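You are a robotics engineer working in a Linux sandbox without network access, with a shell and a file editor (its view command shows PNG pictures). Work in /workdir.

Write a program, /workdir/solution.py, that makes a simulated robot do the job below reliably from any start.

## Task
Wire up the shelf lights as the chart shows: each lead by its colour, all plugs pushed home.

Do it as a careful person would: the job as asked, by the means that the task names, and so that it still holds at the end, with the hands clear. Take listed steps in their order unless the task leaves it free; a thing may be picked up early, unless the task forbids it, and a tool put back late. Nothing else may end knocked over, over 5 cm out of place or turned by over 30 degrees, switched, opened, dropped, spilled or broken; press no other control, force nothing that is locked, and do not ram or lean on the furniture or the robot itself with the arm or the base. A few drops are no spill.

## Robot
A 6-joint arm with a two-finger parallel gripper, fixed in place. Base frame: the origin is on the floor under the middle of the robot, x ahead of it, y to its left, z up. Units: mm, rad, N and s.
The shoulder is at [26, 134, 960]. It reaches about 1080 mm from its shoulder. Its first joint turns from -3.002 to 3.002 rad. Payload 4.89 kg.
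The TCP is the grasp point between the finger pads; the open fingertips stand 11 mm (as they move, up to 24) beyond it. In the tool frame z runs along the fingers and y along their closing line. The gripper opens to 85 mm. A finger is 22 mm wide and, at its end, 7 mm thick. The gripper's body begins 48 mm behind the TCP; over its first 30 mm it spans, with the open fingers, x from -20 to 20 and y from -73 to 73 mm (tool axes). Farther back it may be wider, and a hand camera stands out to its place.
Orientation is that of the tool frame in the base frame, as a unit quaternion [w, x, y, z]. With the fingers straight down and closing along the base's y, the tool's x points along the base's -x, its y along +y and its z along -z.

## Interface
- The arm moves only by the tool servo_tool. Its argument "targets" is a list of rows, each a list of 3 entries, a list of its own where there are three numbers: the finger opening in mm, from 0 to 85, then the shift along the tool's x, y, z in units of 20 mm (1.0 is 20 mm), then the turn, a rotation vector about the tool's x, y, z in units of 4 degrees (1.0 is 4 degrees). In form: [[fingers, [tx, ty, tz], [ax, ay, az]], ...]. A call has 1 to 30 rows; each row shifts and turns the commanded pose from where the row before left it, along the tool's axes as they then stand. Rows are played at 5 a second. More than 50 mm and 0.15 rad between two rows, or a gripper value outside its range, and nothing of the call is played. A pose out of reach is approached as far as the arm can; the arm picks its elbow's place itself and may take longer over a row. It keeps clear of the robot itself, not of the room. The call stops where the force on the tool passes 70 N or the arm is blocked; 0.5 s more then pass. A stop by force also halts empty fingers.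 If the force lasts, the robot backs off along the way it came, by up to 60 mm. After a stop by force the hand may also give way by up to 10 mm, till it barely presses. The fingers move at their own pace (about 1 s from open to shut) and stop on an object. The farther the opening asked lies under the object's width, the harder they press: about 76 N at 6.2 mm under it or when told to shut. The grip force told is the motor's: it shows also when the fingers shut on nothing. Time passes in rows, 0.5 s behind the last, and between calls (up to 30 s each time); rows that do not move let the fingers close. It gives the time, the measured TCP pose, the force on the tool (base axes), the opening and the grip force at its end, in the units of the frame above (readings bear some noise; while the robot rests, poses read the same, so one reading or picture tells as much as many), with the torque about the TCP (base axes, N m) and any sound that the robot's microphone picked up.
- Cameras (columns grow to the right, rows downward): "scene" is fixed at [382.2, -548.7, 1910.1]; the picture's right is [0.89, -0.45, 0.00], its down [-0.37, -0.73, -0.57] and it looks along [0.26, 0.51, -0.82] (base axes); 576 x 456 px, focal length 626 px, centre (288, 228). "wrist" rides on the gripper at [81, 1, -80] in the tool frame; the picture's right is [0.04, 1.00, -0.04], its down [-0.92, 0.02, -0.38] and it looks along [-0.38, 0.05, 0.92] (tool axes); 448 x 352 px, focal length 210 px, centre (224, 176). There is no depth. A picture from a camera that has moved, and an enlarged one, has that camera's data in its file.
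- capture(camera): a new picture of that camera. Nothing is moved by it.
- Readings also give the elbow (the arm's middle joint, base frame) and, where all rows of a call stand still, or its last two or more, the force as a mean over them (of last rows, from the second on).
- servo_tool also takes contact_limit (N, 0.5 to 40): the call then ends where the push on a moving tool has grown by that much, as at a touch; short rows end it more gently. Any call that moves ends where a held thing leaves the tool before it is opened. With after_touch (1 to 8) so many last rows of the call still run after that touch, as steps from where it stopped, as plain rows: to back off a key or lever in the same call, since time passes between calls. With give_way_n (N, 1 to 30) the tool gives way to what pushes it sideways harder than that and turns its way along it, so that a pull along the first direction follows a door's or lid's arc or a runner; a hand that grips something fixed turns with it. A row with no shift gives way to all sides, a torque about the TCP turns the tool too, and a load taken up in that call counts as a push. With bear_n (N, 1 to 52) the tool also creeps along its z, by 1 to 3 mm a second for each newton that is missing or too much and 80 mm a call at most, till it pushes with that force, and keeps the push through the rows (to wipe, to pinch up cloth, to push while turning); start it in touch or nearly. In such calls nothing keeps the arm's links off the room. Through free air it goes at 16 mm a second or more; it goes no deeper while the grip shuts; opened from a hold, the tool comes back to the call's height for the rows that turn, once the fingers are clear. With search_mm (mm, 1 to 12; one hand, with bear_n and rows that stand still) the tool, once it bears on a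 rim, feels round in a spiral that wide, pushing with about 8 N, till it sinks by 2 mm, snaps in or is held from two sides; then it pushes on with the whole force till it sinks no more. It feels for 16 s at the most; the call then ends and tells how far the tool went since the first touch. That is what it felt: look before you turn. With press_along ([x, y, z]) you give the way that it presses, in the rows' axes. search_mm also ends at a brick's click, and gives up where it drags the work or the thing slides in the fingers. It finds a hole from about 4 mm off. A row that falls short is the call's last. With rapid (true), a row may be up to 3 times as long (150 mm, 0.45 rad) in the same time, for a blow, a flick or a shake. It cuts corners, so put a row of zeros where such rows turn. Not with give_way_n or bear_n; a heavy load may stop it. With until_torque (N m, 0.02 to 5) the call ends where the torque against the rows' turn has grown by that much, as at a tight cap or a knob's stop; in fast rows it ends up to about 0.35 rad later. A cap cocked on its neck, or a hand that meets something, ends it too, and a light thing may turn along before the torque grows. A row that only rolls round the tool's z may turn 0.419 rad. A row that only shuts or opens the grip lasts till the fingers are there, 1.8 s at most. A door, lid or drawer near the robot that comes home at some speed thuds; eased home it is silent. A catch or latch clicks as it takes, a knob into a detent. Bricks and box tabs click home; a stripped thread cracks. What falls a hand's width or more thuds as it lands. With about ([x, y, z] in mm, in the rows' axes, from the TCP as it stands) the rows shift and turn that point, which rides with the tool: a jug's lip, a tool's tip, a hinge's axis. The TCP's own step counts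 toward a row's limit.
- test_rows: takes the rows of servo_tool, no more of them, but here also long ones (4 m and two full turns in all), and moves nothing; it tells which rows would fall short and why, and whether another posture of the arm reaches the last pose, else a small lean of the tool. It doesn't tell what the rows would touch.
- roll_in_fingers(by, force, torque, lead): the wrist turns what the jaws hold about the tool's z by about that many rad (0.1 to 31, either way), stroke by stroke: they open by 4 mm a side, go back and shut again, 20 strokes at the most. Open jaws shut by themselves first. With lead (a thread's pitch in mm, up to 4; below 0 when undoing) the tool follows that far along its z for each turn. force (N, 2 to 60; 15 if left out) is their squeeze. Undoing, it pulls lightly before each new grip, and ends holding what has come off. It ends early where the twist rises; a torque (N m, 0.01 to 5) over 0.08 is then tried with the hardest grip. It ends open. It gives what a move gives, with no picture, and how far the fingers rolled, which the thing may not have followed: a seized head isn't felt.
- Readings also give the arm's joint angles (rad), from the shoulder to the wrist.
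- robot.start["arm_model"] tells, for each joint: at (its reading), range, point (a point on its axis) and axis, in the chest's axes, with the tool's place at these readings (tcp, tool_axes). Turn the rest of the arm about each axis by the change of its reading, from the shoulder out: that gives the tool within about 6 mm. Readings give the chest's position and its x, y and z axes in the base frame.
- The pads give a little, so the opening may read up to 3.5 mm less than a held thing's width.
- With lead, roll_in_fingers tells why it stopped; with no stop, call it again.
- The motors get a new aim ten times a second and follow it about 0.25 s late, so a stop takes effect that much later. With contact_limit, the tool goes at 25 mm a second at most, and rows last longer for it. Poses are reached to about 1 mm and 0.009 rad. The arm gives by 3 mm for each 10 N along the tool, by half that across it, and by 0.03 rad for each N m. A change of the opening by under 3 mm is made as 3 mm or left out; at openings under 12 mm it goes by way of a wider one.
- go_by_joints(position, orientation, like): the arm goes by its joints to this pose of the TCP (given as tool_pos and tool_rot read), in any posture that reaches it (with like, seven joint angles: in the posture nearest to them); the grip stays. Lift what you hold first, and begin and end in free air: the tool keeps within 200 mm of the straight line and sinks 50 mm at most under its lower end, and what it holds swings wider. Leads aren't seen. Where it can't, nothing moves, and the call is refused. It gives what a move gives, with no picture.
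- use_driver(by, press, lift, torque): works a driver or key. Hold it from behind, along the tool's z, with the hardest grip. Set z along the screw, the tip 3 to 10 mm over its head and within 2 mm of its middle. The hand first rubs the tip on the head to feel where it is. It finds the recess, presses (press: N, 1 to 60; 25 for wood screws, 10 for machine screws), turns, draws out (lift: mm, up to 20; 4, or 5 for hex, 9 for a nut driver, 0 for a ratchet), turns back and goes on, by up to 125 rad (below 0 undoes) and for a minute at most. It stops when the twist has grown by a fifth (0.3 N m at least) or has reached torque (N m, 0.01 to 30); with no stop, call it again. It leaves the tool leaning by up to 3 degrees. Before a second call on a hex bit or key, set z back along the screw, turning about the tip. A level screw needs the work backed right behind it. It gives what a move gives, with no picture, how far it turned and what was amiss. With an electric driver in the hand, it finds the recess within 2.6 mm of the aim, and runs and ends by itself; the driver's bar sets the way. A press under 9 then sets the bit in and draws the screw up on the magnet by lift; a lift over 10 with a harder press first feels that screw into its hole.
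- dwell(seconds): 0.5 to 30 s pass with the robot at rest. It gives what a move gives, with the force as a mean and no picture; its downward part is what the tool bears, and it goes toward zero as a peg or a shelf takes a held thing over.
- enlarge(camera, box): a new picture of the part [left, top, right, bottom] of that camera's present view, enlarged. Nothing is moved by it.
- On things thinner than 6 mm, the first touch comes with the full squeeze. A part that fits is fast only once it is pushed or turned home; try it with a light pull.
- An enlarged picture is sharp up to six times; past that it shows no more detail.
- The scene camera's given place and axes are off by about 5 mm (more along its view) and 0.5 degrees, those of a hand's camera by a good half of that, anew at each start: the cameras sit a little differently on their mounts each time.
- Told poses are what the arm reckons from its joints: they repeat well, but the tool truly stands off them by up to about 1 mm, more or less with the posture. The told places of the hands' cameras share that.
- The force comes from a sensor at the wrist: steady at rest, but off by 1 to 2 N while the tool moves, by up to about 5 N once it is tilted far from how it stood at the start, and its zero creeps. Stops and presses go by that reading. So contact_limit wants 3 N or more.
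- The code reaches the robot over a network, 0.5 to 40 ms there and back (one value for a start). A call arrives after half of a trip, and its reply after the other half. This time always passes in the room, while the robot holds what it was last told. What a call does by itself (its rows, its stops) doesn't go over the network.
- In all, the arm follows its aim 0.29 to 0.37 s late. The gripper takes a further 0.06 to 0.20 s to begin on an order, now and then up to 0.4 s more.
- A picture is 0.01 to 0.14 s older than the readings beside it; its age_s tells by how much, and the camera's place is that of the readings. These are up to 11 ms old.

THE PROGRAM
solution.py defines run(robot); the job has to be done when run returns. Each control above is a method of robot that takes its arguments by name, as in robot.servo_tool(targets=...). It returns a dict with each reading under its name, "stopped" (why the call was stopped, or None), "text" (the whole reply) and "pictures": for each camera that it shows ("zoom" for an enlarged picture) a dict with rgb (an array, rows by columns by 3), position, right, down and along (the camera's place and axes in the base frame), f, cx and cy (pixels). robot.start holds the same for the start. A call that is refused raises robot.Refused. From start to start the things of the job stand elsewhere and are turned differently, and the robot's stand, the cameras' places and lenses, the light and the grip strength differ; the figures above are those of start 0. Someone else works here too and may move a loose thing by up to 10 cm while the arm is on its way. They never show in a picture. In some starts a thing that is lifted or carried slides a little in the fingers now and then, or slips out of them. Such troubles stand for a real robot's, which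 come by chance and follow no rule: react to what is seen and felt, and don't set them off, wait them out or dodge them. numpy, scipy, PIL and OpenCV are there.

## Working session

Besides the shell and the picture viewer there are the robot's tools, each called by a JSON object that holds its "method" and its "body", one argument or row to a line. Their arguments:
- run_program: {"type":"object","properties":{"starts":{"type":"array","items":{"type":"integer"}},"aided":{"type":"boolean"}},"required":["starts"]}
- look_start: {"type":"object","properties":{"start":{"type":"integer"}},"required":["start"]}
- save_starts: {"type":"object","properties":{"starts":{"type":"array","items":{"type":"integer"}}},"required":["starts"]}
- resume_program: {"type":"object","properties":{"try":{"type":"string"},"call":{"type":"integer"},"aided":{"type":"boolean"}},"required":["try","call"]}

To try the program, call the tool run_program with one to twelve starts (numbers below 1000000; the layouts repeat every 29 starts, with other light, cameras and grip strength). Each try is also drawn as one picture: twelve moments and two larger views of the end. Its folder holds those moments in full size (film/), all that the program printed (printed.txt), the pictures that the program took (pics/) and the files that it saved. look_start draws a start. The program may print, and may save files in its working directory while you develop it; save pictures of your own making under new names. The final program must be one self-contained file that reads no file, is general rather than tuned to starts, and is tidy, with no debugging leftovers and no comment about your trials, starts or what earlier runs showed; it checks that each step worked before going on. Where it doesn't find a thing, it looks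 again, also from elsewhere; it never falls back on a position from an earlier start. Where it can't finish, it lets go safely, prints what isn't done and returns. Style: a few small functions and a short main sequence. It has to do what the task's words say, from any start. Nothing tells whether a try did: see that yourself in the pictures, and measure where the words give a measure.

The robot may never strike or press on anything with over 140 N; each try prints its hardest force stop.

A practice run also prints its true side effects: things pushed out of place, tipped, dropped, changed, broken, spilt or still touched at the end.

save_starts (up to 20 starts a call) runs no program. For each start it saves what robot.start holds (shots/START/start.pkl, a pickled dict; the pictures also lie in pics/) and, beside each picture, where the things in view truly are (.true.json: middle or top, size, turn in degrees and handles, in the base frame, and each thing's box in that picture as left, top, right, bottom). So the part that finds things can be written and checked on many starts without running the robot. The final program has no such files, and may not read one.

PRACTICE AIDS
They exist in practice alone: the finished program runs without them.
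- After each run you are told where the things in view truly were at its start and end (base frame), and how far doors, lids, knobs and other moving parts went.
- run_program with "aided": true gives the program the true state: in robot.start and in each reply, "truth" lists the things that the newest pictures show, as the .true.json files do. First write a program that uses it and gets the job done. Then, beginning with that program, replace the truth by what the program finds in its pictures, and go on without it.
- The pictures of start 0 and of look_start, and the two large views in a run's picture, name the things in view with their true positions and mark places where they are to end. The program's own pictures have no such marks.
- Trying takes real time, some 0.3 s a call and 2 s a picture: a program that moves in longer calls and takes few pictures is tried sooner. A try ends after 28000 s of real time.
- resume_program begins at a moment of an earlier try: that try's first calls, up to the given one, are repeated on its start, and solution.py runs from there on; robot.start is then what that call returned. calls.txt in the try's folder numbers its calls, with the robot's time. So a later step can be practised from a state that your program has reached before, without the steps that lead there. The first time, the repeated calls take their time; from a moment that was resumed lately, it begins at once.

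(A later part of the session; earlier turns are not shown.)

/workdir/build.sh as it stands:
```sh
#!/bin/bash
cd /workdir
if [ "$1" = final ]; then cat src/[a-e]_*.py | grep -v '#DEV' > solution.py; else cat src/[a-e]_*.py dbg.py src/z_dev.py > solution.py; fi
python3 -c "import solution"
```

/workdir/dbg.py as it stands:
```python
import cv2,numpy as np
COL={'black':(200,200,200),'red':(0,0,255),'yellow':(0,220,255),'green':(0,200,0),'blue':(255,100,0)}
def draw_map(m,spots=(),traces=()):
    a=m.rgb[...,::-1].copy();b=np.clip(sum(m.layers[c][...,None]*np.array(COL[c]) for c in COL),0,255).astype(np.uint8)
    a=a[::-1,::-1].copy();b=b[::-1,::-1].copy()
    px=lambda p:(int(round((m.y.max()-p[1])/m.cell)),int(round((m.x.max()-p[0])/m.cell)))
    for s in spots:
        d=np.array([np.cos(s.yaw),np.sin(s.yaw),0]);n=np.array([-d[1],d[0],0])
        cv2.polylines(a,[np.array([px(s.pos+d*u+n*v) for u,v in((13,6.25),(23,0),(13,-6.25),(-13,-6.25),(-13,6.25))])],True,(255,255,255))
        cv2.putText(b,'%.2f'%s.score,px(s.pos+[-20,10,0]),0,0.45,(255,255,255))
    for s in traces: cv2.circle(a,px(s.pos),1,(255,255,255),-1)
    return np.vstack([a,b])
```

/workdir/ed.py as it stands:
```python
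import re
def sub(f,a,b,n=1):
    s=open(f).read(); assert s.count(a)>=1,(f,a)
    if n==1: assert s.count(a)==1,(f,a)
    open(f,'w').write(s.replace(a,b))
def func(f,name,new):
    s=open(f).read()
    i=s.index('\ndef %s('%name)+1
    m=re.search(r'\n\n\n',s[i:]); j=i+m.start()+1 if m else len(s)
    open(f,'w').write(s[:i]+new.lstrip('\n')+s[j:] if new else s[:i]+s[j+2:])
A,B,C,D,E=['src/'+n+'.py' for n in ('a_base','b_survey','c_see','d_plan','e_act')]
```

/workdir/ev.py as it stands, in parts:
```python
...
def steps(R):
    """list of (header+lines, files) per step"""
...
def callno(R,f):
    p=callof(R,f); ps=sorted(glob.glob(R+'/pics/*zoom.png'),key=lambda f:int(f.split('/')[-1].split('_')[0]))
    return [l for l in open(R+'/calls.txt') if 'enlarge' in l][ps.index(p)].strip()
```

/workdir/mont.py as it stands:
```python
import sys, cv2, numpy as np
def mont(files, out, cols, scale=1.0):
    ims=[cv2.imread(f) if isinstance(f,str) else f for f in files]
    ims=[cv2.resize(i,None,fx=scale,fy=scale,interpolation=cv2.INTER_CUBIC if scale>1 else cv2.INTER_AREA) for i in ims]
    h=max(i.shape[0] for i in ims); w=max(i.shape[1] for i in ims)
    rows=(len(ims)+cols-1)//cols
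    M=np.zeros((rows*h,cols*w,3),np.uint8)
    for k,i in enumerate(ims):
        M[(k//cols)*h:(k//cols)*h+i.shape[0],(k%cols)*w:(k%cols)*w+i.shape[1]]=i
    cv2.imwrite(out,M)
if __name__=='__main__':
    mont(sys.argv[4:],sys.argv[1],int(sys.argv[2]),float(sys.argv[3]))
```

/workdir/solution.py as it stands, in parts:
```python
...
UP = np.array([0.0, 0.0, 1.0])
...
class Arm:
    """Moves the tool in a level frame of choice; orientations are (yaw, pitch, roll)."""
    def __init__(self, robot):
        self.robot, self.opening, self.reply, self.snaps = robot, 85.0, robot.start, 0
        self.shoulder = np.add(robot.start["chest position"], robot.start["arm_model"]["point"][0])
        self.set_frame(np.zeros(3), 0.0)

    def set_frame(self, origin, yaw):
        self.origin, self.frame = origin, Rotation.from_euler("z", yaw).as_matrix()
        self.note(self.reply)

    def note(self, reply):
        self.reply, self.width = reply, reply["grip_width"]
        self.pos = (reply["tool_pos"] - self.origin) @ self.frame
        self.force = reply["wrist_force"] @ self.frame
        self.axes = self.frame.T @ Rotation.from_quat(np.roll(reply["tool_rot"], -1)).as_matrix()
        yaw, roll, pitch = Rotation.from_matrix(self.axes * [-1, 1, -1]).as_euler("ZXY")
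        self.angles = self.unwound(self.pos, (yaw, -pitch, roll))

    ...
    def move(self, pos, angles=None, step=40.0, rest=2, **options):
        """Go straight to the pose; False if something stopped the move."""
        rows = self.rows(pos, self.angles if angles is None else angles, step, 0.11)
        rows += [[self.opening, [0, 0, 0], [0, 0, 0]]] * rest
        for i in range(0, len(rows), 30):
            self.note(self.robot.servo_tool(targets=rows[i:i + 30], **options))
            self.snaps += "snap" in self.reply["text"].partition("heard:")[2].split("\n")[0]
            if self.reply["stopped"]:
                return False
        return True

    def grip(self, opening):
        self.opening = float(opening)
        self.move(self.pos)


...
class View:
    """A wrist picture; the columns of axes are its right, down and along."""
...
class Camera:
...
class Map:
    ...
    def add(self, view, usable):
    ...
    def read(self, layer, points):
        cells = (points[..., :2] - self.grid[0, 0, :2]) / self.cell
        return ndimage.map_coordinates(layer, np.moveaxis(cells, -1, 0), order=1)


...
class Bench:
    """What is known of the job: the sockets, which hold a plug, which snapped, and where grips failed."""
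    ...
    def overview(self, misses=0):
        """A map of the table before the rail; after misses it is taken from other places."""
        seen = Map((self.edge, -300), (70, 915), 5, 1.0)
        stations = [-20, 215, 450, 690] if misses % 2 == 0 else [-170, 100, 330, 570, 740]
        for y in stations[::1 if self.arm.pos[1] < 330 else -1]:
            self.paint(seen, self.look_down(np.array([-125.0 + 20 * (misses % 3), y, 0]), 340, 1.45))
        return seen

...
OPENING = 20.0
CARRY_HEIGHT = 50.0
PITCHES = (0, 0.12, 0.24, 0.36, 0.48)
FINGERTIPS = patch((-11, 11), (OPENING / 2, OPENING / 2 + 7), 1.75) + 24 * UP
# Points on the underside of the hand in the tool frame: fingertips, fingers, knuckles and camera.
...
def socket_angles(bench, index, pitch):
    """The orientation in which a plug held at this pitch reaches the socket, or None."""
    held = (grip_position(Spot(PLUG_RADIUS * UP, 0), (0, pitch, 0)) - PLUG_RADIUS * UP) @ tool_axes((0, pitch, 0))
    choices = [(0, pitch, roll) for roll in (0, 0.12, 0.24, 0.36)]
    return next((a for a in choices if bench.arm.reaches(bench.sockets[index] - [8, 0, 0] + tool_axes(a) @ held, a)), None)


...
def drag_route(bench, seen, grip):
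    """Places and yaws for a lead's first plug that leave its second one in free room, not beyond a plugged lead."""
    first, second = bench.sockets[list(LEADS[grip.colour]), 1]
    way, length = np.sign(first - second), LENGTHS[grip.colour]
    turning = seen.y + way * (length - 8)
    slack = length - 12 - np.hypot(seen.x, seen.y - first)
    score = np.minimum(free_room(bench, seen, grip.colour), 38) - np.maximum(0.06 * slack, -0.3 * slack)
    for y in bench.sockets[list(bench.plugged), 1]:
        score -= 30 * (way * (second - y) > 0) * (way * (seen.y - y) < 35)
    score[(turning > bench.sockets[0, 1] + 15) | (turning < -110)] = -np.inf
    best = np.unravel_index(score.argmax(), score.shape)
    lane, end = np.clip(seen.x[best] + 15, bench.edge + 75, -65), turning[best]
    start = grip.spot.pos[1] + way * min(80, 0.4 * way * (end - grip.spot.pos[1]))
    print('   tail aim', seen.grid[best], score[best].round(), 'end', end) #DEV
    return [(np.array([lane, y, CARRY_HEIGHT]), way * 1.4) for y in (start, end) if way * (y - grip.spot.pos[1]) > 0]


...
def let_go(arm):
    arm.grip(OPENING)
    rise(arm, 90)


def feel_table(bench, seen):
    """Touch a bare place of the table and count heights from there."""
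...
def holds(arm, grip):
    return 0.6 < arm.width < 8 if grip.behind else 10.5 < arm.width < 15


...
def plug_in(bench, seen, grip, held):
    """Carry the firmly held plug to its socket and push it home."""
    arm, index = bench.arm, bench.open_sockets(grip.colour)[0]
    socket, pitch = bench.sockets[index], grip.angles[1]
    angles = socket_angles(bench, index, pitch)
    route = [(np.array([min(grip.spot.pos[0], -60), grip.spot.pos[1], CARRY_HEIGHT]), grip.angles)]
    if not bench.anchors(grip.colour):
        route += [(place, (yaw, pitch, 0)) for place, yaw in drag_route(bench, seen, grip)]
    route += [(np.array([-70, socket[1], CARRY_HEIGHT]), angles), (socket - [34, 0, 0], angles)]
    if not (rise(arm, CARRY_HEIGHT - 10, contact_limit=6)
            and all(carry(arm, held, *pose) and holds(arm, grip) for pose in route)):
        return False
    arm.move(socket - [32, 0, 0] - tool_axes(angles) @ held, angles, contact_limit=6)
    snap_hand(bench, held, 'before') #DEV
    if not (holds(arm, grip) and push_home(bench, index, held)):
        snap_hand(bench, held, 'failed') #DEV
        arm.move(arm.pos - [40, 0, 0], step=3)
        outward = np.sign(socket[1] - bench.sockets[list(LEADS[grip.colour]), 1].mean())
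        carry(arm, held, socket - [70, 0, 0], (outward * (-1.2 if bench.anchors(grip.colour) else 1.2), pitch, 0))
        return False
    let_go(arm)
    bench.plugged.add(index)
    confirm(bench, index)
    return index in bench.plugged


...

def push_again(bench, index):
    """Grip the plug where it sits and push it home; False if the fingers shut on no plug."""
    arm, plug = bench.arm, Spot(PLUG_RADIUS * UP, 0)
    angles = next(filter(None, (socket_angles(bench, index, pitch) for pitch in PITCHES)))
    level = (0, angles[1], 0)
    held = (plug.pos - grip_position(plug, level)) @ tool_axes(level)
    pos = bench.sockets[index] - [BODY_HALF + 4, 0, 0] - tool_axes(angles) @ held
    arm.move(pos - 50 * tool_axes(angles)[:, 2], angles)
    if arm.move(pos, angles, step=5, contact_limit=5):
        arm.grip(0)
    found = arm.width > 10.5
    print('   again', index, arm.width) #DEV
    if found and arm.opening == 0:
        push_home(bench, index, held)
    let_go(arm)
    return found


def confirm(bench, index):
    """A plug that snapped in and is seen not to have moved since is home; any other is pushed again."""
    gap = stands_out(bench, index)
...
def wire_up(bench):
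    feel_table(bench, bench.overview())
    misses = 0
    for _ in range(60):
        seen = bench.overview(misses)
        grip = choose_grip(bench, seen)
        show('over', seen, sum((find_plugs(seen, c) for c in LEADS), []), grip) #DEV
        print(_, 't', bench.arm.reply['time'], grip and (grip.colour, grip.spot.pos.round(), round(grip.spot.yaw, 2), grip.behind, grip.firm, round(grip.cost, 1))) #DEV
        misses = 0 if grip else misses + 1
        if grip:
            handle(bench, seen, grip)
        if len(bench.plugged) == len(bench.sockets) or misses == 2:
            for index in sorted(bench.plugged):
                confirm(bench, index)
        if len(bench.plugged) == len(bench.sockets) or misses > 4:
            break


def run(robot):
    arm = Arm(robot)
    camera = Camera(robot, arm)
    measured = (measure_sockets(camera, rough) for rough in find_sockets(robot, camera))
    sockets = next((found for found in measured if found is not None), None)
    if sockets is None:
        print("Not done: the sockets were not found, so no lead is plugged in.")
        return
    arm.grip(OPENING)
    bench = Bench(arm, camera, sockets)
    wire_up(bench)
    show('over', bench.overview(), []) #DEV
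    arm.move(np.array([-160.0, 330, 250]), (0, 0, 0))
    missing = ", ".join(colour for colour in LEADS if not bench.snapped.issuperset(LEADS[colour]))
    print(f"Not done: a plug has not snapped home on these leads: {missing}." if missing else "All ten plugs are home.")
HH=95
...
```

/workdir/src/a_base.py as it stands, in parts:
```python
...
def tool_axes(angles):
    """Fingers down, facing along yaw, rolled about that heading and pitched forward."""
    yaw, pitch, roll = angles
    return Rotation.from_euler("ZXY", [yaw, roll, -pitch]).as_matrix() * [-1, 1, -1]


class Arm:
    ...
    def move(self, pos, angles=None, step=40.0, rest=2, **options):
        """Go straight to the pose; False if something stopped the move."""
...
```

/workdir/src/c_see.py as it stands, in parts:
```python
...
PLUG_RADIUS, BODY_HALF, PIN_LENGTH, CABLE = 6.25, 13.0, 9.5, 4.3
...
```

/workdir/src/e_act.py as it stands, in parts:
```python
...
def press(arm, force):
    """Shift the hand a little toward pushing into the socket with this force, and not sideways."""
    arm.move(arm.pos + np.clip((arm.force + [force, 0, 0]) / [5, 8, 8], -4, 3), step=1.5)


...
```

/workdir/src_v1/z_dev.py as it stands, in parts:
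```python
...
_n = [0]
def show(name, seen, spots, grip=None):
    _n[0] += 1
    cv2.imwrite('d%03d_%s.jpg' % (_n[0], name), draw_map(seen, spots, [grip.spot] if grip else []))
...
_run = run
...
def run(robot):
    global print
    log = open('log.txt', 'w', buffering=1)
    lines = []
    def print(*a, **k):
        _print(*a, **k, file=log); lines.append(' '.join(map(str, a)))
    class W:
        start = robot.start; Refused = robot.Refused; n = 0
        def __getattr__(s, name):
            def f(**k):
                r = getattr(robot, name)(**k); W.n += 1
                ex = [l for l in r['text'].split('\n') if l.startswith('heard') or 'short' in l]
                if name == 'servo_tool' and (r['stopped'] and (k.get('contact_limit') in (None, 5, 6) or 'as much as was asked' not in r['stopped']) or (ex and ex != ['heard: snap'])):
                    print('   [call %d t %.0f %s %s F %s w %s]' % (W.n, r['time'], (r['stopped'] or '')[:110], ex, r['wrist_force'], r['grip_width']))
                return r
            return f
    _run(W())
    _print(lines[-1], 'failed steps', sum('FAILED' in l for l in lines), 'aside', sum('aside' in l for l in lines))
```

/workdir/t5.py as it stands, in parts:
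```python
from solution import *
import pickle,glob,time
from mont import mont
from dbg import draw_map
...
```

```bash
cd /workdir && for r in 012_start1 013_start1 014_start1 015_start10 016_start1 017_start10; do echo == $r; head -3 runs/$r/calls.txt; wc -l runs/$r/calls.txt; grep -c . runs/$r/printed.txt; done; cut -c1-170 runs/016_start1/printed.txt | head -30; cut -c1-170 runs/017_start10/printed.txt | head -24; grep -n "snap 0" runs/011_start*/log.txt | cut -c1-150
```

```text
== 012_start1
1 2.9 s servo_tool
2 2.9 s enlarge
3 3.0 s enlarge
385 runs/012_start1/calls.txt
14
== 013_start1
1 2.9 s servo_tool
2 2.9 s enlarge
3 3.0 s enlarge
342 runs/013_start1/calls.txt
14
== 014_start1
1 2.9 s servo_tool
2 2.9 s enlarge
3 3.0 s enlarge
321 runs/014_start1/calls.txt
12
== 015_start10
1 2.3 s servo_tool
2 2.3 s enlarge
3 2.3 s enlarge
285 runs/015_start10/calls.txt
12
== 016_start1
1 2.9 s servo_tool
2 2.9 s enlarge
3 3.0 s enlarge
339 runs/016_start1/calls.txt
19
== 017_start10
1 2.3 s servo_tool
2 2.3 s enlarge
3 2.3 s enlarge
310 runs/017_start10/calls.txt
26
      [(array([ -8.77,   1.23, -17.7 ]), 81)]
[31  0  0] pos [-5.23 -0.16  1.7 ] F [-1.8  -0.06  1.7 ] M [-0.04  0.02  0.  ] 12.5 71.3 False True
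      [(array([  4.27,   1.4 , -15.7 ]), 83)]
[13  0  0] pos [-3.55  0.09  1.9 ] F [-38.5  -7.3   7.5] M [-0.14  0.59 -0.2 ] 12.5 72.0 False False
      [(array([  5.26,   1.49, -15.7 ]), 82)]
[0 0 0] pos [-3.85  0.17  0.5 ] F [-33.7   -7.07   6.2 ] M [-0.09  0.5  -0.18] 12.5 71.5 False False
      [(array([  6.26,   1.58, -16.7 ]), 85)]
[0 0 0] pos [-4.64 -0.01 -1.3 ] F [-34.08  -6.2    7.1 ] M [-0.12  0.5  -0.17] 12.5 71.7 False False
      [(array([  6.26,   1.58, -17.7 ]), 88)]
[0 0 0] pos [-5.46  0.22 -3.3 ] F [-33.6   -5.95   5.1 ] M [-0.04  0.49 -0.13] 12.5 71.6 False False
      [(array([  7.26,   1.67, -18.7 ]), 91)]
[0 0 0] pos [-5.95  0.08 -4.9 ] F [-33.82  -5.77   3.9 ] M [-0.07  0.56 -0.16] 12.5 72.1 False False
      [(array([  7.26,   1.67, -19.7 ]), 94)]
[0 0 0] pos [-5.08  0.36 -3.4 ] F [-32.69  -6.07   5.2 ] M [-0.08  0.45 -0.16] 12.5 71.5 False False
      [(array([  7.26,   1.67, -18.7 ]), 91)]
[0 0 0] pos [-4.17  0.34 -1.5 ] F [-32.58  -6.16   5.4 ] M [-0.1   0.47 -0.18] 12.5 72.6 False False
      [(array([  7.26,   1.67, -17.7 ]), 88)]
[2 0 0] pos [-1.33 -0.01 -3.2 ] F [-26.98  -5.86   3.1 ] M [-0.09  0.42 -0.17] 12.5 72.1 True False
      [(array([ 11.33,   1.04, -18.7 ]), 91)]
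      [(array([-19.07,   0.21, -17.8 ]), 90)]
[9 0 0] pos [-10.45  -0.14   0.2 ] F [1.14 1.07 0.  ] M [-0.12  0.15  0.02] 12.5 26.1 False False
[2 0 0] pos [-8.18 -0.52  0.1 ] F [-0.25 -0.37  0.9 ] M [-0.06  0.14 -0.01] 12.5 26.0 False False
      [(array([ -8.16,  -1.13, -18.8 ]), 90)]
[2 0 0] pos [-6.56 -0.42 -0.2 ] F [-1.87 -0.48  0.9 ] M [-0.08  0.23 -0.04] 12.5 25.9 False False
      [(array([ -7.04,  -0.26, -18.8 ]), 90)]
[2 0 0] pos [-5.45 -0.45  0.2 ] F [-5.08 -0.38  1.5 ] M [-0.15  0.17 -0.04] 12.5 26.0 False False
      [(array([ -5.06,  -0.5 , -18.8 ]), 89)]
[2 0 0] pos [-4.86 -0.53  0.  ] F [-6.59 -0.3   2.1 ] M [-0.18  0.16 -0.06] 12.5 26.0 False False
      [(array([ -5.06,  -0.5 , -18.8 ]), 89)]
[2 0 0] pos [-2.95 -0.56  0.1 ] F [-7.54 -0.69  2.9 ] M [-0.19  0.16 -0.04] 12.5 25.6 False False
      [(array([ -3.07,  -0.75, -18.8 ]), 89)]
[2 0 0] pos [-1.42 -0.44  0.  ] F [-7.18 -1.03  2.7 ] M [-0.1   0.22 -0.04] 12.5 25.7 True False
      [(array([ -1.09,  -0.99, -18.8 ]), 89)]
[2 0 0] pos [-0.22 -0.49 -0.1 ] F [-11.59  -1.7    3.7 ] M [-0.02  0.22 -0.02] 12.5 26.6 False False
      [(array([ -0.09,  -1.11, -18.8 ]), 89)]
[2 0 0] pos [ 0.69 -0.5  -0.2 ] F [-15.6   -2.32   3.9 ] M [ 0.03  0.39 -0.02] 12.5 26.1 False False
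      [(array([ -0.09,  -1.11, -18.8 ]), 90)]
[2 0 0] pos [ 2.5  -0.52 -0.6 ] F [-15.81  -2.39   3.3 ] M [-0.04  0.47  0.  ] 12.5 26.0 False False
      [(array([ -0.09,  -1.11, -18.8 ]), 90)]
[2 0 0] pos [ 3.   -0.48 -0.6 ] F [-18.76  -1.83   2.6 ] M [-0.15  0.44  0.01] 12.5 25.6 False False
      [(array([ -0.09,  -1.11, -18.8 ]), 90)]
[2 0 0] pos [ 3.   -0.48 -0.6 ] F [-27.53  -1.05   4.5 ] M [-0.1   0.35  0.  ] 12.5 26.1 False False
      [(array([ -0.09,  -1.11, -18.8 ]), 90)]
runs/011_start1/log.txt:8:   push snap 0 off [-6.7 -0.2  0.7] [-4.7 -0.9  2.8] 12.5
runs/011_start1/log.txt:57:   push snap 0 off [-4.5 -0.1  1. ] [ 0.7 -0.7  1.1] 12.5
runs/011_start1/log.txt:71:   push snap 0 off [-5.  -0.3  1. ] [-1.7 -0.4  1.4] 12.5
runs/011_start1/log.txt:88:   push snap 0 off [-4.5 -0.2  0.7] [-1.4 -0.7  2.2] 12.5
runs/011_start1/log.txt:108:   push snap 0 off [-4.7  0.   0.6] [-1.8  0.5  2.4] 12.5
runs/011_start1/log.txt:228:   push snap 0 off [-5.3 -0.1  0.8] [-3.1 -0.4  0.7] 13.5
runs/011_start3/log.txt:8:   push snap 0 off [-3.4  0.1  0.8] [-1.  -0.6  1.7] 12.5
runs/011_start3/log.txt:40:   push snap 0 off [-4.  -0.   0.5] [-1.9  0.8  2.5] 12.5
runs/011_start3/log.txt:66:   push snap 0 off [-4.  -0.1  1.8] [-1.1 -0.4  2.7] 12.5
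runs/011_start3/log.txt:80:   push snap 0 off [-4.2 -0.1  0.4] [ 0.   1.7 -1.1] 12.5
runs/011_start3/log.txt:105:   push snap 0 off [-3.6 -0.3  0.5] [-1.5  0.5  3.3] 12.5
runs/011_start3/log.txt:119:   push snap 0 off [-3.4 -0.2  0.8] [-1.2  1.   0.5] 12.5
runs/011_start3/log.txt:132:   push snap 0 off [-4.4 -0.2  0.7] [-2.1  1.3  2.3] 12.5
runs/011_start3/log.txt:169:   push snap 0 off [-4.7 -0.2  0.6] [-1.   0.5  2.2] 12.5
runs/011_start6/log.txt:8:   push snap 0 off [-2.4  0.   0.5] [ 1.4  0.5 -0.6] 12.4
runs/011_start9/log.txt:75:   push snap 0 off [-3.6  0.   0.4] [-1.2  0.8  0.3] 12.5
```

```bash
cd /workdir && sed -n 317,323p runs/016_start1/calls.txt; sed -n 104,122p runs/011_start1/log.txt | cut -c1-140; python3 - <<'E'
from ev import *
for h,g in steps('runs/011_start1'):
    if 'snap 0' in h: 
        b=[f for f in g if 'before' in f]
        print(h.split('\n')[0], b, callno('runs/011_start1',b[0].split('/')[-1][:4]))
E
```

```text
317 508.6 s servo_tool
318 510.9 s servo_tool
319 512.2 s servo_tool
320 512.2 s enlarge
321 512.2 s capture
322 516.7 s servo_tool
323 516.7 s capture
12 t 599.0 ('blue', array([-135.,  286.,    5.]), 3.81, 0.0, True, 3.0)
   recheck (array([-134.5,  285.3,    6.2]), array([3.8, 0. , 0. ]), 0.99, True)
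   touch -0.2 off [-0.2  0.3 -0.1] width 12.5
   tail aim [-153.  382.    5.] 37.0 end -52.0
   push snap 0 off [-4.7  0.   0.6] [-1.8  0.5  2.4] 12.5
      press 0 off [-4.8 -0.1  0.6] [-11.6  -1.5   3.4] 12.5
      press 0 off [-4.6 -0.2  0.8] [-21.2  -0.1   5.7] 12.5
      press 0 off [-4.1 -0.3  0.9] [-27.2   0.1   4.9] 12.5
      press 0 off [-3.2 -0.3  1.2] [-34.8  -0.3   6.8] 12.5
      press 0 off [-2.8 -0.4  1.3] [-40.8  -0.2   6.3] 12.5
      press 1 off [ 1.2 -0.2  0.9] [-39.   -1.    2.6] 12.5
      ease [ 1.1 -0.2  0.8] [-26.1  -0.1   1.1] 12.5
      ease [ 1.  -0.3  0.6] [-12.   -0.5  -3.8] 12.5
      ease [ 0.9 -0.3  0.5] [-5.4 -0.4 -3.8] 12.5
   seat 9 [-1.  0.  0.] 0.0 0.94
13 t 679.4 ('black', array([-134.,  594.,    5.]), 4.01, 126.0, False, 2.3)
   recheck (array([-132.9,  596. ,    2.2]), array([4.1, 0. , 0. ]), 0.87, False)
   touch -0.2 off [-0.3  0.4 -0.2] width 1.6
   FAILED
0 t 68.1 ('black', array([-165.,  180.,    5.]), 1.78, 0.0, True, 0.0) ['runs/011_start1/d004_before.png'] 91 114.0 s enlarge
10 t 406.5 ('red', array([-30., 250.,   5.]), 1.25, 0.0, False, 4.4) ['runs/011_start1/d034_before.png'] 284 448.0 s enlarge
11 t 488.2 ('red', array([-45., 358.,   5.]), 5.84, 0.0, True, 3.0) ['runs/011_start1/d039_before.png'] 320 512.2 s enlarge
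12 t 599.0 ('blue', array([-135.,  286.,    5.]), 3.81, 0.0, True, 3.0) ['runs/011_start1/d044_before.png'] 384 639.4 s enlarge
40 t 1532.7 ('blue', array([-135.,  384.,    5.]), 1.6, 0.0, True, 5.7) ['runs/011_start1/d128_before.png'] 920 1557.3 s enlarge
```

```bash
cd /workdir && python3 - <<'E'
from ed import *
func(E,'push_home','''
def gap_to(bench, index, held):
    return bench.sockets[index, 0] - BODY_HALF - (bench.arm.pos + bench.arm.axes @ held)[0]


def push_home(bench, index, held):
    """Push harder step by step till the plug snaps in. One that jams is rocked about its pin."""
    arm, socket, snaps = bench.arm, bench.sockets[index], bench.arm.snaps
    for rock in (1, 1, 1, 1, -1, -1, -1, -1, -1, -1, 1, 1):
        for _ in range(12):
            if arm.snaps == snaps and arm.force[0] > -54 and gap_to(bench, index, held) > -1:
                press(arm, 62)
                print('      press', arm.snaps - snaps, round(gap_to(bench, index, held), 1), arm.force.round(1), arm.width) #DEV
        if arm.snaps > snaps or arm.force[0] > -54 or index in bench.snapped:
            break
        angles = arm.angles + [0, 0.05 * rock, 0]
        arm.move(socket + tool_axes(angles) @ ((arm.pos - socket) @ arm.axes), angles)
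        print('      rock', arm.snaps - snaps, round(gap_to(bench, index, held), 1), arm.force.round(1), round(arm.angles[1], 2)) #DEV
    for _ in range(10):
        if arm.force[0] < -7:
            press(arm, 0)


def insert(bench, index, held):
    """Put the held plug into the socket before it. False if its pin finds no way in."""
    arm, snaps = bench.arm, bench.arm.snaps

    def entered():
        return arm.snaps > snaps or gap_to(bench, index, held) < PIN_LENGTH - 2

    arm.move(arm.pos + [gap_to(bench, index, held) + 4, 0, 0], step=1.2, contact_limit=24)
    print('   push snap', arm.snaps - snaps, round(gap_to(bench, index, held), 1), arm.force.round(1), arm.width) #DEV
    if not entered():
        arm.move(arm.pos, bear_n=20, search_mm=5, press_along=list(arm.axes[0]))
        print('   search snap', arm.snaps - snaps, round(gap_to(bench, index, held), 1), arm.force.round(1), arm.width, arm.reply['stopped']) #DEV
    if entered() and arm.snaps == snaps:
        push_home(bench, index, held)
    return entered()
''')
E
grep -n "snapped" src/*.py
```

```text
src/d_plan.py:4:    """What is known of the job: the sockets, which hold a plug, which snapped, and where grips failed."""
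src/d_plan.py:8:        self.plugged, self.snapped, self.gaps, self.failed = set(), set(), {}, []
src/e_act.py:116:        if arm.snaps > snaps or arm.force[0] > -54 or index in bench.snapped:
src/e_act.py:199:    """A plug that snapped in and is seen not to have moved since is home; any other is pushed again."""
src/e_act.py:201:    if index in bench.snapped and gap is not None and gap < bench.gaps.setdefault(index, gap) + 1.5:
src/e_act.py:206:        bench.snapped.discard(index)
src/e_act.py:256:    missing = ", ".join(colour for colour in LEADS if not bench.snapped.issuperset(LEADS[colour]))
src/e_act.py:257:    print(f"Not done: a plug has not snapped home on these leads: {missing}." if missing else "All ten plugs are home.")
```

```bash
cd /workdir && python3 - <<'E'
from ed import *
sub(A,"self.robot, self.opening, self.reply, self.snaps = robot, 85.0, robot.start, 0","self.robot, self.opening, self.reply, self.heard_snap = robot, 85.0, robot.start, False")
sub(A,'self.snaps += "snap"','self.heard_snap |= "snap"')
func(E,'push_home','''
def push_home(bench, index, held):
    """Push harder step by step till the plug snaps in, then ease off. One that jams is rocked about its pin."""
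    arm, socket = bench.arm, bench.sockets[index]
    for rock in (1, 1, 1, 1, -1, -1, -1, -1, -1, -1, 1, 1):
        for _ in range(12):
            if not arm.heard_snap and arm.force[0] > -HARDEST_PUSH and gap_to(bench, index, held) > -1:
                press(arm, HARDEST_PUSH + 8)
                print('      press', arm.heard_snap, round(gap_to(bench, index, held), 1), arm.force.round(1), arm.width) #DEV
        if arm.heard_snap or arm.force[0] > -HARDEST_PUSH or index in bench.snapped:
            break
        angles = arm.angles + [0, 0.05 * rock, 0]
        arm.move(socket + tool_axes(angles) @ ((arm.pos - socket) @ arm.axes), angles)
        print('      rock', arm.heard_snap, round(gap_to(bench, index, held), 1), arm.force.round(1), round(arm.angles[1], 2)) #DEV
    if arm.heard_snap:
        bench.snapped.add(index)
    for _ in range(10):
        if arm.force[0] < -7:
            press(arm, 0)
''')
func(E,'insert','''
def insert(bench, index, held):
    """Put the held plug into the socket before it. False if its pin finds no way in."""
    arm = bench.arm
    arm.heard_snap = False

    def entered():
        return arm.heard_snap or gap_to(bench, index, held) < PIN_LENGTH - 2

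    arm.move(arm.pos + [gap_to(bench, index, held) + 4, 0, 0], step=1.2, contact_limit=24)
    print('   push snap', arm.heard_snap, round(gap_to(bench, index, held), 1), arm.force.round(1), arm.width) #DEV
    if not entered():
        arm.move(arm.pos, bear_n=20, search_mm=5, press_along=list(arm.axes[0]))
        print('   search snap', arm.heard_snap, round(gap_to(bench, index, held), 1), arm.force.round(1), arm.width, arm.reply['stopped']) #DEV
    if entered():
        push_home(bench, index, held)
    return entered()
''')
func(E,'push_again','''
def push_again(bench, index):
    """Take the cable right behind the plug and push on the plug's back; False if no lead is there."""
    arm = bench.arm
    angles = next(filter(None, (socket_angles(bench, index, pitch) for pitch in PITCHES)))
    axes = tool_axes(angles)
    held = 17 * UP + (11 / np.cos(angles[1]) + BODY_HALF + 2) * axes[0]
    pos = bench.sockets[index] - [BODY_HALF + 6, 0, 0] - axes @ held
    arm.move(pos - 50 * axes[:, 2], angles)
    if arm.move(pos, angles, step=5, contact_limit=5):
        arm.grip(0)
    found, arm.heard_snap = arm.width > 0.6, False
    print('   again', index, arm.width) #DEV
    snap_hand(bench, held, 'again') #DEV
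    if found and arm.opening == 0:
        push_home(bench, index, held - 4 * axes[0])
    snap_hand(bench, held, 'again') #DEV
    let_go(arm)
    return found
''')
sub(E,"holds(arm, grip) and push_home(bench, index, held)","holds(arm, grip) and insert(bench, index, held)")
sub(D,"CARRY_HEIGHT = 50.0\n","CARRY_HEIGHT = 50.0\nHARDEST_PUSH = 54.0\n")
sub(D,'''    lane, end = np.clip(seen.x[best] + 15, bench.edge + 75, -65), turning[best]
''','''    lane, end = np.clip(seen.x[best] + 25, bench.edge + 85, -65), turning[best]
''')
sub(D,'''    return [(np.array([lane, y, CARRY_HEIGHT]), way * 1.4) for y in (start, end) if way * (y - grip.spot.pos[1]) > 0]''',
'''    stops = ((start, length / 3), (end - way * 30, length / 3), (end, CARRY_HEIGHT))
    return [(np.array([lane, y, z]), way * 1.45) for y, z in stops if way * (y - grip.spot.pos[1]) > 20]''')
import pickle
def harness(pk,index,body):
    d=pickle.load(open(pk,'rb'))
    return '''
def run(robot):
    r=robot.start
    R=Rotation.from_quat(np.roll(r['tool_rot'],-1)).as_matrix()
    P,AX,held=np.array(%r),np.array(%r),np.array(%r)
    F=R@AX.T; yaw=np.arctan2(F[1,0],F[0,0]); F=Rotation.from_euler('z',yaw).as_matrix()
    O=np.array(r['tool_pos'])-F@P
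    arm=Arm.__new__(Arm); arm.robot,arm.opening,arm.reply,arm.heard_snap=robot,0.0,r,False; arm.shoulder=np.array([26,134,960.]); arm.set_frame(O,yaw)
    index=%d
    bench=Bench.__new__(Bench); bench.arm=arm; bench.snapped=set(); bench.sockets=np.array([P+AX@held+[32,0,0]]*10)
    global snap_hand
    def snap_hand(b,h,name):
        r=robot.enlarge(camera='wrist',box=[150,130,290,240]); _n[0]+=1; cv2.imwrite('%%d.png'%%_n[0],r['pictures']['zoom']['rgb'][...,::-1]); tr()
    def tr(): print('   true',[((t['centre']-O)@F-bench.sockets[0],t['tilt']) for t in robot.capture(camera='wrist')['truth'] if 'plug' in t['name'] and np.linalg.norm((t['centre']-O)@F-arm.pos)<50])
'''%(d['pos'].tolist(),d['axes'].tolist(),d['held'].tolist(),index)+body
import inspect
open('hx.py','w').write('import pickle,glob\n'+'''def harness(pk,index,body):
    d=pickle.load(open(pk,'rb'))
    s=open('hx.txt').read()%(d['pos'].tolist(),d['axes'].tolist(),d['held'].tolist(),index)+body
    open('solution.py','w').write(''.join(open(f).read() for f in sorted(glob.glob('src/[a-e]_*.py')))+"_n=[0]\\nnp.set_printoptions(precision=1, suppress=True, linewidth=200, legacy='1.25')\\n"+s)
''')
open('hx.txt','w').write('''
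def run(robot):
    r=robot.start
    R=Rotation.from_quat(np.roll(r['tool_rot'],-1)).as_matrix()
    P,AX,held=np.array(%r),np.array(%r),np.array(%r)
    F=R@AX.T; yaw=np.arctan2(F[1,0],F[0,0]); F=Rotation.from_euler('z',yaw).as_matrix()
    O=np.array(r['tool_pos'])-F@P
    arm=Arm.__new__(Arm); arm.robot,arm.opening,arm.reply,arm.heard_snap=robot,0.0,r,False; arm.shoulder=np.array([26,134,960.]); arm.set_frame(O,yaw)
    index=%d
    bench=Bench.__new__(Bench); bench.arm=arm; bench.snapped=set(); bench.sockets=np.array([P+AX@held+[32,0,0]]*10)
    global snap_hand
    def snap_hand(b,h,name):
        r=robot.enlarge(camera='wrist',box=[150,130,290,240]); _n[0]+=1; cv2.imwrite('%%d.png'%%_n[0],r['pictures']['zoom']['rgb'][...,::-1]); tr()
    def tr(): print('   true',[((t['centre']-O)@F-bench.sockets[0],t['tilt']) for t in robot.capture(camera='wrist')['truth'] if 'plug' in t['name'] and np.linalg.norm((t['centre']-O)@F-arm.pos)<50])
''')
from hx import harness
harness('runs/011_start1/d039_before.pkl',3,'''
    arm.move(arm.pos+[36,0,0],step=1.2,contact_limit=24); tr()
    let_go(arm); print(push_again(bench,index),bench.snapped)
''')
E
python3 -c "import solution"
```

```text
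(no output)
```

{"method": "resume_program", "body": {
  "try": "011_start1",
  "call": 320,
  "aided": true
}}

```text
start 1: the program ran to its end; ended at 531 s after 13 calls; force stops 0; side effects: none; picture: runs/024_start1/film.png
truly, at the start (base frame, mm): black lead middle [672.0, -82.0, 737.0]; black plug middle [657.0, 58.0, 740.0], turned 178.0 degrees; black plug middle [692.0, -220.0, 740.0], turned 25.0 degrees; red lead middle [742.0, -8.0, 741.0]; red plug middle [796.0, 114.0, 741.0], turned -135.0 degrees; red plug middle [779.0, -94.0, 741.0], turned -8.0 degrees; yellow lead middle [691.0, 428.0, 737.0]; yellow plug middle [724.0, 594.0, 740.0], turned -31.0 degrees; yellow plug middle [735.0, 258.0, 740.0], turned 17.0 degrees; green lead middle [763.0, 69.0, 737.0]; green plug middle [785.0, 269.0, 740.0], turned 4.0 degrees; green plug middle [741.0, -131.0, 740.0], turned 0.0 degrees; blue lead middle [747.0, 346.0, 737.0]; blue plug middle [777.0, 550.0, 740.0], turned -29.0 degrees; blue plug middle [704.0, 156.0, 740.0], turned -50.0 degrees
truly, at the end (base frame, mm): black lead middle [737.0, 476.0, 748.0]; black plug middle [851.0, 533.0, 769.0], turned 84.0 degrees; black plug middle [680.0, 358.0, 740.0], turned -18.0 degrees; red lead middle [762.0, 352.0, 748.0]; red plug middle [839.0, 401.0, 769.0], turned 78.0 degrees; red plug middle [824.0, 307.0, 761.0], turned -179.0 degrees; yellow lead middle [692.0, 429.0, 737.0]; yellow plug middle [724.0, 599.0, 740.0], turned -17.0 degrees; yellow plug middle [733.0, 258.0, 740.0], turned 23.0 degrees; green lead middle [754.0, 70.0, 737.0]; green plug middle [783.0, 269.0, 740.0], turned -12.0 degrees; green plug middle [740.0, -130.0, 740.0], turned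 172.0 degrees; blue lead middle [748.0, 349.0, 737.0]; blue plug middle [776.0, 555.0, 740.0], turned -27.0 degrees; blue plug middle [696.0, 161.0, 740.0], turned -53.0 degrees; wiring chart middle [1059.0, 118.0, 865.0], turned -88.0 degrees
   true [(array([-20. ,   1.4,   4.7]), 83)]
   again 3 0.0
   true []
   true []
False set()
```

```bash
cd /workdir && python3 mont.py v/a.png 2 1 runs/024_start1/1.png runs/024_start1/2.png; python3 - <<'E'
from hx import harness
harness('runs/011_start1/d039_before.pkl',3,'''
    print(insert(bench,index,held),bench.snapped); tr()
    let_go(arm); print(push_again(bench,index),bench.snapped)
''')
E
```

```text
(no output)
```

View /workdir/v/a.png

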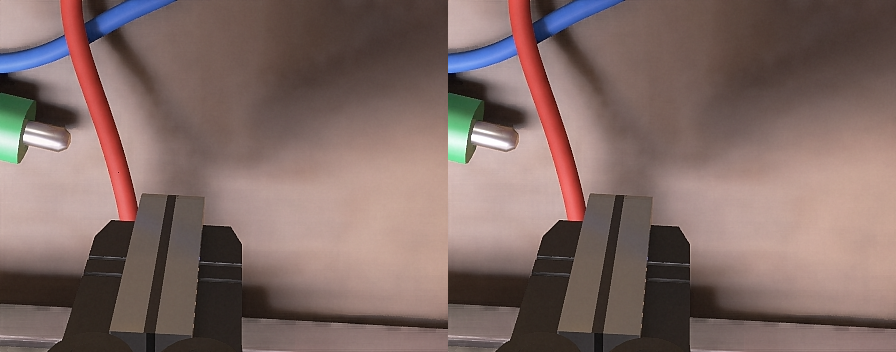

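{"method": "resume_program", "body": {
  "try": "011_start1",
  "call": 320,
  "aided": true
}}

```text
start 1: the program ran to its end; ended at 575 s after 39 calls; force stops 0; side effects: none; picture: runs/025_start1/film.png
truly, at the start (base frame, mm): black lead middle [672.0, -82.0, 737.0]; black plug middle [657.0, 58.0, 740.0], turned 178.0 degrees; black plug middle [692.0, -220.0, 740.0], turned 25.0 degrees; red lead middle [742.0, -8.0, 741.0]; red plug middle [796.0, 114.0, 741.0], turned -135.0 degrees; red plug middle [779.0, -94.0, 741.0], turned -8.0 degrees; yellow lead middle [691.0, 428.0, 737.0]; yellow plug middle [724.0, 594.0, 740.0], turned -31.0 degrees; yellow plug middle [735.0, 258.0, 740.0], turned 17.0 degrees; green lead middle [763.0, 69.0, 737.0]; green plug middle [785.0, 269.0, 740.0], turned 4.0 degrees; green plug middle [741.0, -131.0, 740.0], turned 0.0 degrees; blue lead middle [747.0, 346.0, 737.0]; blue plug middle [777.0, 550.0, 740.0], turned -29.0 degrees; blue plug middle [704.0, 156.0, 740.0], turned -50.0 degrees
truly, at the end (base frame, mm): black lead middle [737.0, 476.0, 748.0]; black plug middle [851.0, 533.0, 769.0], turned 84.0 degrees; black plug middle [680.0, 358.0, 740.0], turned -18.0 degrees; red lead middle [761.0, 361.0, 762.0]; red plug middle [839.0, 401.0, 769.0], turned 72.0 degrees; red plug middle [830.0, 311.0, 770.0], turned 2.0 degrees; yellow lead middle [692.0, 429.0, 737.0]; yellow plug middle [724.0, 599.0, 740.0], turned -17.0 degrees; yellow plug middle [733.0, 258.0, 740.0], turned 23.0 degrees; green lead middle [754.0, 70.0, 737.0]; green plug middle [783.0, 269.0, 740.0], turned -12.0 degrees; green plug middle [740.0, -130.0, 740.0], turned 172.0 degrees; blue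 lead middle [748.0, 349.0, 737.0]; blue plug middle [776.0, 555.0, 740.0], turned -27.0 degrees; blue plug middle [696.0, 161.0, 740.0], turned -53.0 degrees; wiring chart middle [1059.0, 118.0, 865.0], turned -88.0 degrees
   push snap False 5.3 [-1.6 -0.5  1.5] 12.5
      press False 5.4 [-11.   -3.2   4. ] 12.5
      press False 5.4 [-19.7  -3.3   3.9] 12.5
      press False 5.3 [-28.2  -4.1   5.3] 12.5
      press False 5.2 [-33.4  -2.9   3.7] 12.5
      press False 4.3 [-40.5  -3.5   4.5] 12.5
      press False 4.3 [-48.4  -3.8   4.6] 12.5
      press False 2.9 [-53.8  -3.5   4.8] 12.5
      press False 2.2 [-54.   -1.5   3.3] 12.5
      press False -0.1 [-53.   -2.4   1.2] 12.5
      press False -1.5 [-53.2  -1.3   1.5] 12.5
True set()
   true [(array([-18. ,   1.6,   4.7]), 82)]
   again 3 8.1
   true [(array([-18. ,   1.6,   3.7]), 84)]
      press False 9.1 [-6.5 -0.5  1.6] 8.1
      press False 9.1 [-15.6  -0.7   1.7] 8.1
      press False 9.1 [-25.4  -1.5   2.9] 8.1
      press False 9.1 [-34.4  -1.9   4.8] 8.1
      press False 8.5 [-39.4  -2.    6. ] 8.1
      press False 8.4 [-49.6  -2.7   6.8] 8.1
      press False 8.3 [-54.4  -2.2   5.9] 8.1
      rock True 3.8 [-43.   -1.3   2. ] 0.02
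   true [(array([-14.1,   1.9,   2.7]), 87)]
True {3}
```

```bash
cd /workdir && python3 - <<'E'
from ed import *
func(E,'press','''
def force_step(arm, force):
    """A small shift toward pushing into the socket with this force, and not sideways."""
    return np.clip((arm.force + [force, 0, 0]) / [4, 8, 8], -4, 3)
''')
func(E,'push_home','''
def push_home(bench, index, held):
    """Push harder step by step till the plug snaps in, then ease off. One that jams is rocked about its pin."""
    arm, socket = bench.arm, bench.sockets[index]
    rocking = [] if index in bench.snapped else 4 * [0.05] + 6 * [-0.05] + 2 * [0.05]
    for tilt in 7 * [0] + rocking:
        if not arm.heard_snap:
            angles = arm.angles + [0, tilt, 0]
            shift = np.minimum(force_step(arm, HARDEST_PUSH), [gap_to(bench, index, held) + 2, 3, 3])
            arm.move(socket + tool_axes(angles) @ ((arm.pos - socket) @ arm.axes) + shift, angles, step=1.5)
            print('      press', arm.heard_snap, round(gap_to(bench, index, held), 1), arm.force.round(1), arm.width, round(arm.angles[1], 2)) #DEV
    if arm.heard_snap:
        bench.snapped.add(index)
    for _ in range(10):
        if arm.force[0] < -7:
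            arm.move(arm.pos + force_step(arm, 0), step=1.5)
''')
sub(E,"BODY_HALF + 2) * axes[0]","BODY_HALF) * axes[0]")
sub(E,"[BODY_HALF + 6, 0, 0]","[BODY_HALF + 8, 0, 0]")
sub(E,"held - 4 * axes[0])","held)")
sub(D,"HARDEST_PUSH = 54.0","HARDEST_PUSH = 57.0")
from hx import harness
harness('runs/011_start1/d039_before.pkl',3,'''
    print(insert(bench,index,held),bench.snapped); tr()
    let_go(arm); print(push_again(bench,index),bench.snapped)
''')
E
```

```text
(no output)
```

{"method": "resume_program", "body": {
  "try": "011_start1",
  "call": 320,
  "aided": true
}}

```text
start 1: the program ran to its end; ended at 575 s after 39 calls; force stops 0; side effects: none; picture: runs/026_start1/film.png
truly, at the start (base frame, mm): black lead middle [672.0, -82.0, 737.0]; black plug middle [657.0, 58.0, 740.0], turned 178.0 degrees; black plug middle [692.0, -220.0, 740.0], turned 25.0 degrees; red lead middle [742.0, -8.0, 741.0]; red plug middle [796.0, 114.0, 741.0], turned -135.0 degrees; red plug middle [779.0, -94.0, 741.0], turned -8.0 degrees; yellow lead middle [691.0, 428.0, 737.0]; yellow plug middle [724.0, 594.0, 740.0], turned -31.0 degrees; yellow plug middle [735.0, 258.0, 740.0], turned 17.0 degrees; green lead middle [763.0, 69.0, 737.0]; green plug middle [785.0, 269.0, 740.0], turned 4.0 degrees; green plug middle [741.0, -131.0, 740.0], turned 0.0 degrees; blue lead middle [747.0, 346.0, 737.0]; blue plug middle [777.0, 550.0, 740.0], turned -29.0 degrees; blue plug middle [704.0, 156.0, 740.0], turned -50.0 degrees
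truly, at the end (base frame, mm): black lead middle [737.0, 476.0, 748.0]; black plug middle [851.0, 533.0, 769.0], turned 84.0 degrees; black plug middle [680.0, 358.0, 740.0], turned -18.0 degrees; red lead middle [761.0, 360.0, 760.0]; red plug middle [839.0, 401.0, 769.0], turned 73.0 degrees; red plug middle [831.0, 310.0, 769.0], turned 59.0 degrees; yellow lead middle [692.0, 429.0, 737.0]; yellow plug middle [724.0, 599.0, 740.0], turned -17.0 degrees; yellow plug middle [733.0, 258.0, 740.0], turned 23.0 degrees; green lead middle [754.0, 70.0, 737.0]; green plug middle [783.0, 269.0, 740.0], turned -12.0 degrees; green plug middle [740.0, -130.0, 740.0], turned 172.0 degrees; blue lead middle [748.0, 349.0, 737.0]; blue plug middle [776.0, 555.0, 740.0], turned -27.0 degrees; blue plug middle [696.0, 161.0, 740.0], turned -53.0 degrees; wiring chart middle [1059.0, 118.0, 865.0], turned -88.0 degrees
   push snap False 5.3 [-1.6 -0.5  1.5] 12.5
      press False 5.4 [-11.   -3.2   4. ] 12.5 0.45
      press False 5.4 [-19.8  -3.6   3.8] 12.5 0.44
      press False 5.2 [-28.6  -3.8   5. ] 12.5 0.44
      press False 5.2 [-33.4  -3.1   3.8] 12.5 0.43
      press False 4.4 [-40.5  -3.5   4.6] 12.5 0.42
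      press False 4.3 [-48.6  -3.8   4.6] 12.5 0.41
      press False 4.0 [-52.9  -2.8   4.7] 12.5 0.41
      press False 2.1 [-51.1  -1.5   2.4] 12.5 0.47
      press False 1.8 [-52.   -3.4   2.9] 12.5 0.51
      press True -2.7 [-44.2   0.3  -0.9] 12.5 0.57
True {3}
   true [(array([-13. ,   1. ,   2.7]), 89)]
   again 3 6.5
   true [(array([-13.1,   2. ,   2.7]), 89)]
      press False 7.1 [-9.7 -0.1  2.3] 6.5 -0.0
      press False 7.1 [-15.9  -0.7   3. ] 6.5 -0.01
      press False 7.1 [-25.   -1.5   2.8] 6.5 -0.02
      press False 6.9 [-34.3  -2.2   4.2] 6.5 -0.02
      press False 6.9 [-44.4  -4.9   5.6] 6.5 -0.03
      press False 6.9 [-52.7  -4.5   5.5] 6.5 -0.04
      press False 6.9 [-53.3  -2.5   5.3] 6.5 -0.04
   true [(array([-13. ,   1. ,   1.7]), 90)]
True {3}
```

```bash
cd /workdir && python3 - <<'E'
from ed import *
sub('src/z_dev.py',"def show(name, seen, spots, grip=None):\n","""def keep(bench, step):
    import pickle
    a, c = bench.arm, bench.camera
    pickle.dump(dict(origin=a.origin, frame=a.frame, shoulder=a.shoulder, mount=vars(replace(c.mount, rgb=None)), error=c.error, call=_W[0].n,
                     bench={k: v for k, v in vars(bench).items() if k not in ('arm', 'camera')}), open('s%02d.pkl' % step, 'wb'))
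_W = [None]
def show(name, seen, spots, grip=None):
""")
sub('src/z_dev.py',"    _run(W())","    _W[0] = W\n    _run(W())")
sub(E,"        seen = bench.overview(misses)\n","        keep(bench, _) #DEV\n        seen = bench.overview(misses)\n")
open('hx.py','a').write('''
def resume(R,step,body='    wire_up(bench)\\n',steps=60):
    d=pickle.load(open('%s/s%02d.pkl'%(R,step),'rb')); print('call',d['call'])
    src=''.join(open(f).read() for f in sorted(glob.glob('src/[a-e]_*.py'))).replace('    feel_table(bench, bench.overview())\\n','').replace('range(60)','range(%d)'%steps)
    open('solution.py','w').write(src+"""
def run(robot):
    import pickle
    d=pickle.loads(%r)
    arm=Arm.__new__(Arm); arm.robot,arm.opening,arm.reply,arm.heard_snap=robot,OPENING,robot.start,False
    arm.shoulder,arm.origin,arm.frame=d['shoulder'],d['origin'],d['frame']; arm.note(robot.start)
    camera=Camera.__new__(Camera); camera.robot,camera.arm,camera.error,camera.mount,camera.size=robot,arm,d['error'],View(**d['mount']),np.array([448,352])
    bench=Bench.__new__(Bench); bench.__dict__.update(d['bench'],arm=arm,camera=camera)
"""%pickle.dumps(d)+body+"    show('over', bench.overview(), []); print(bench.plugged,bench.snapped)\\n"+open('dbg.py').read()+open('src/z_dev.py').read())
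''')
E
./build.sh
```

```text
(no output)
```

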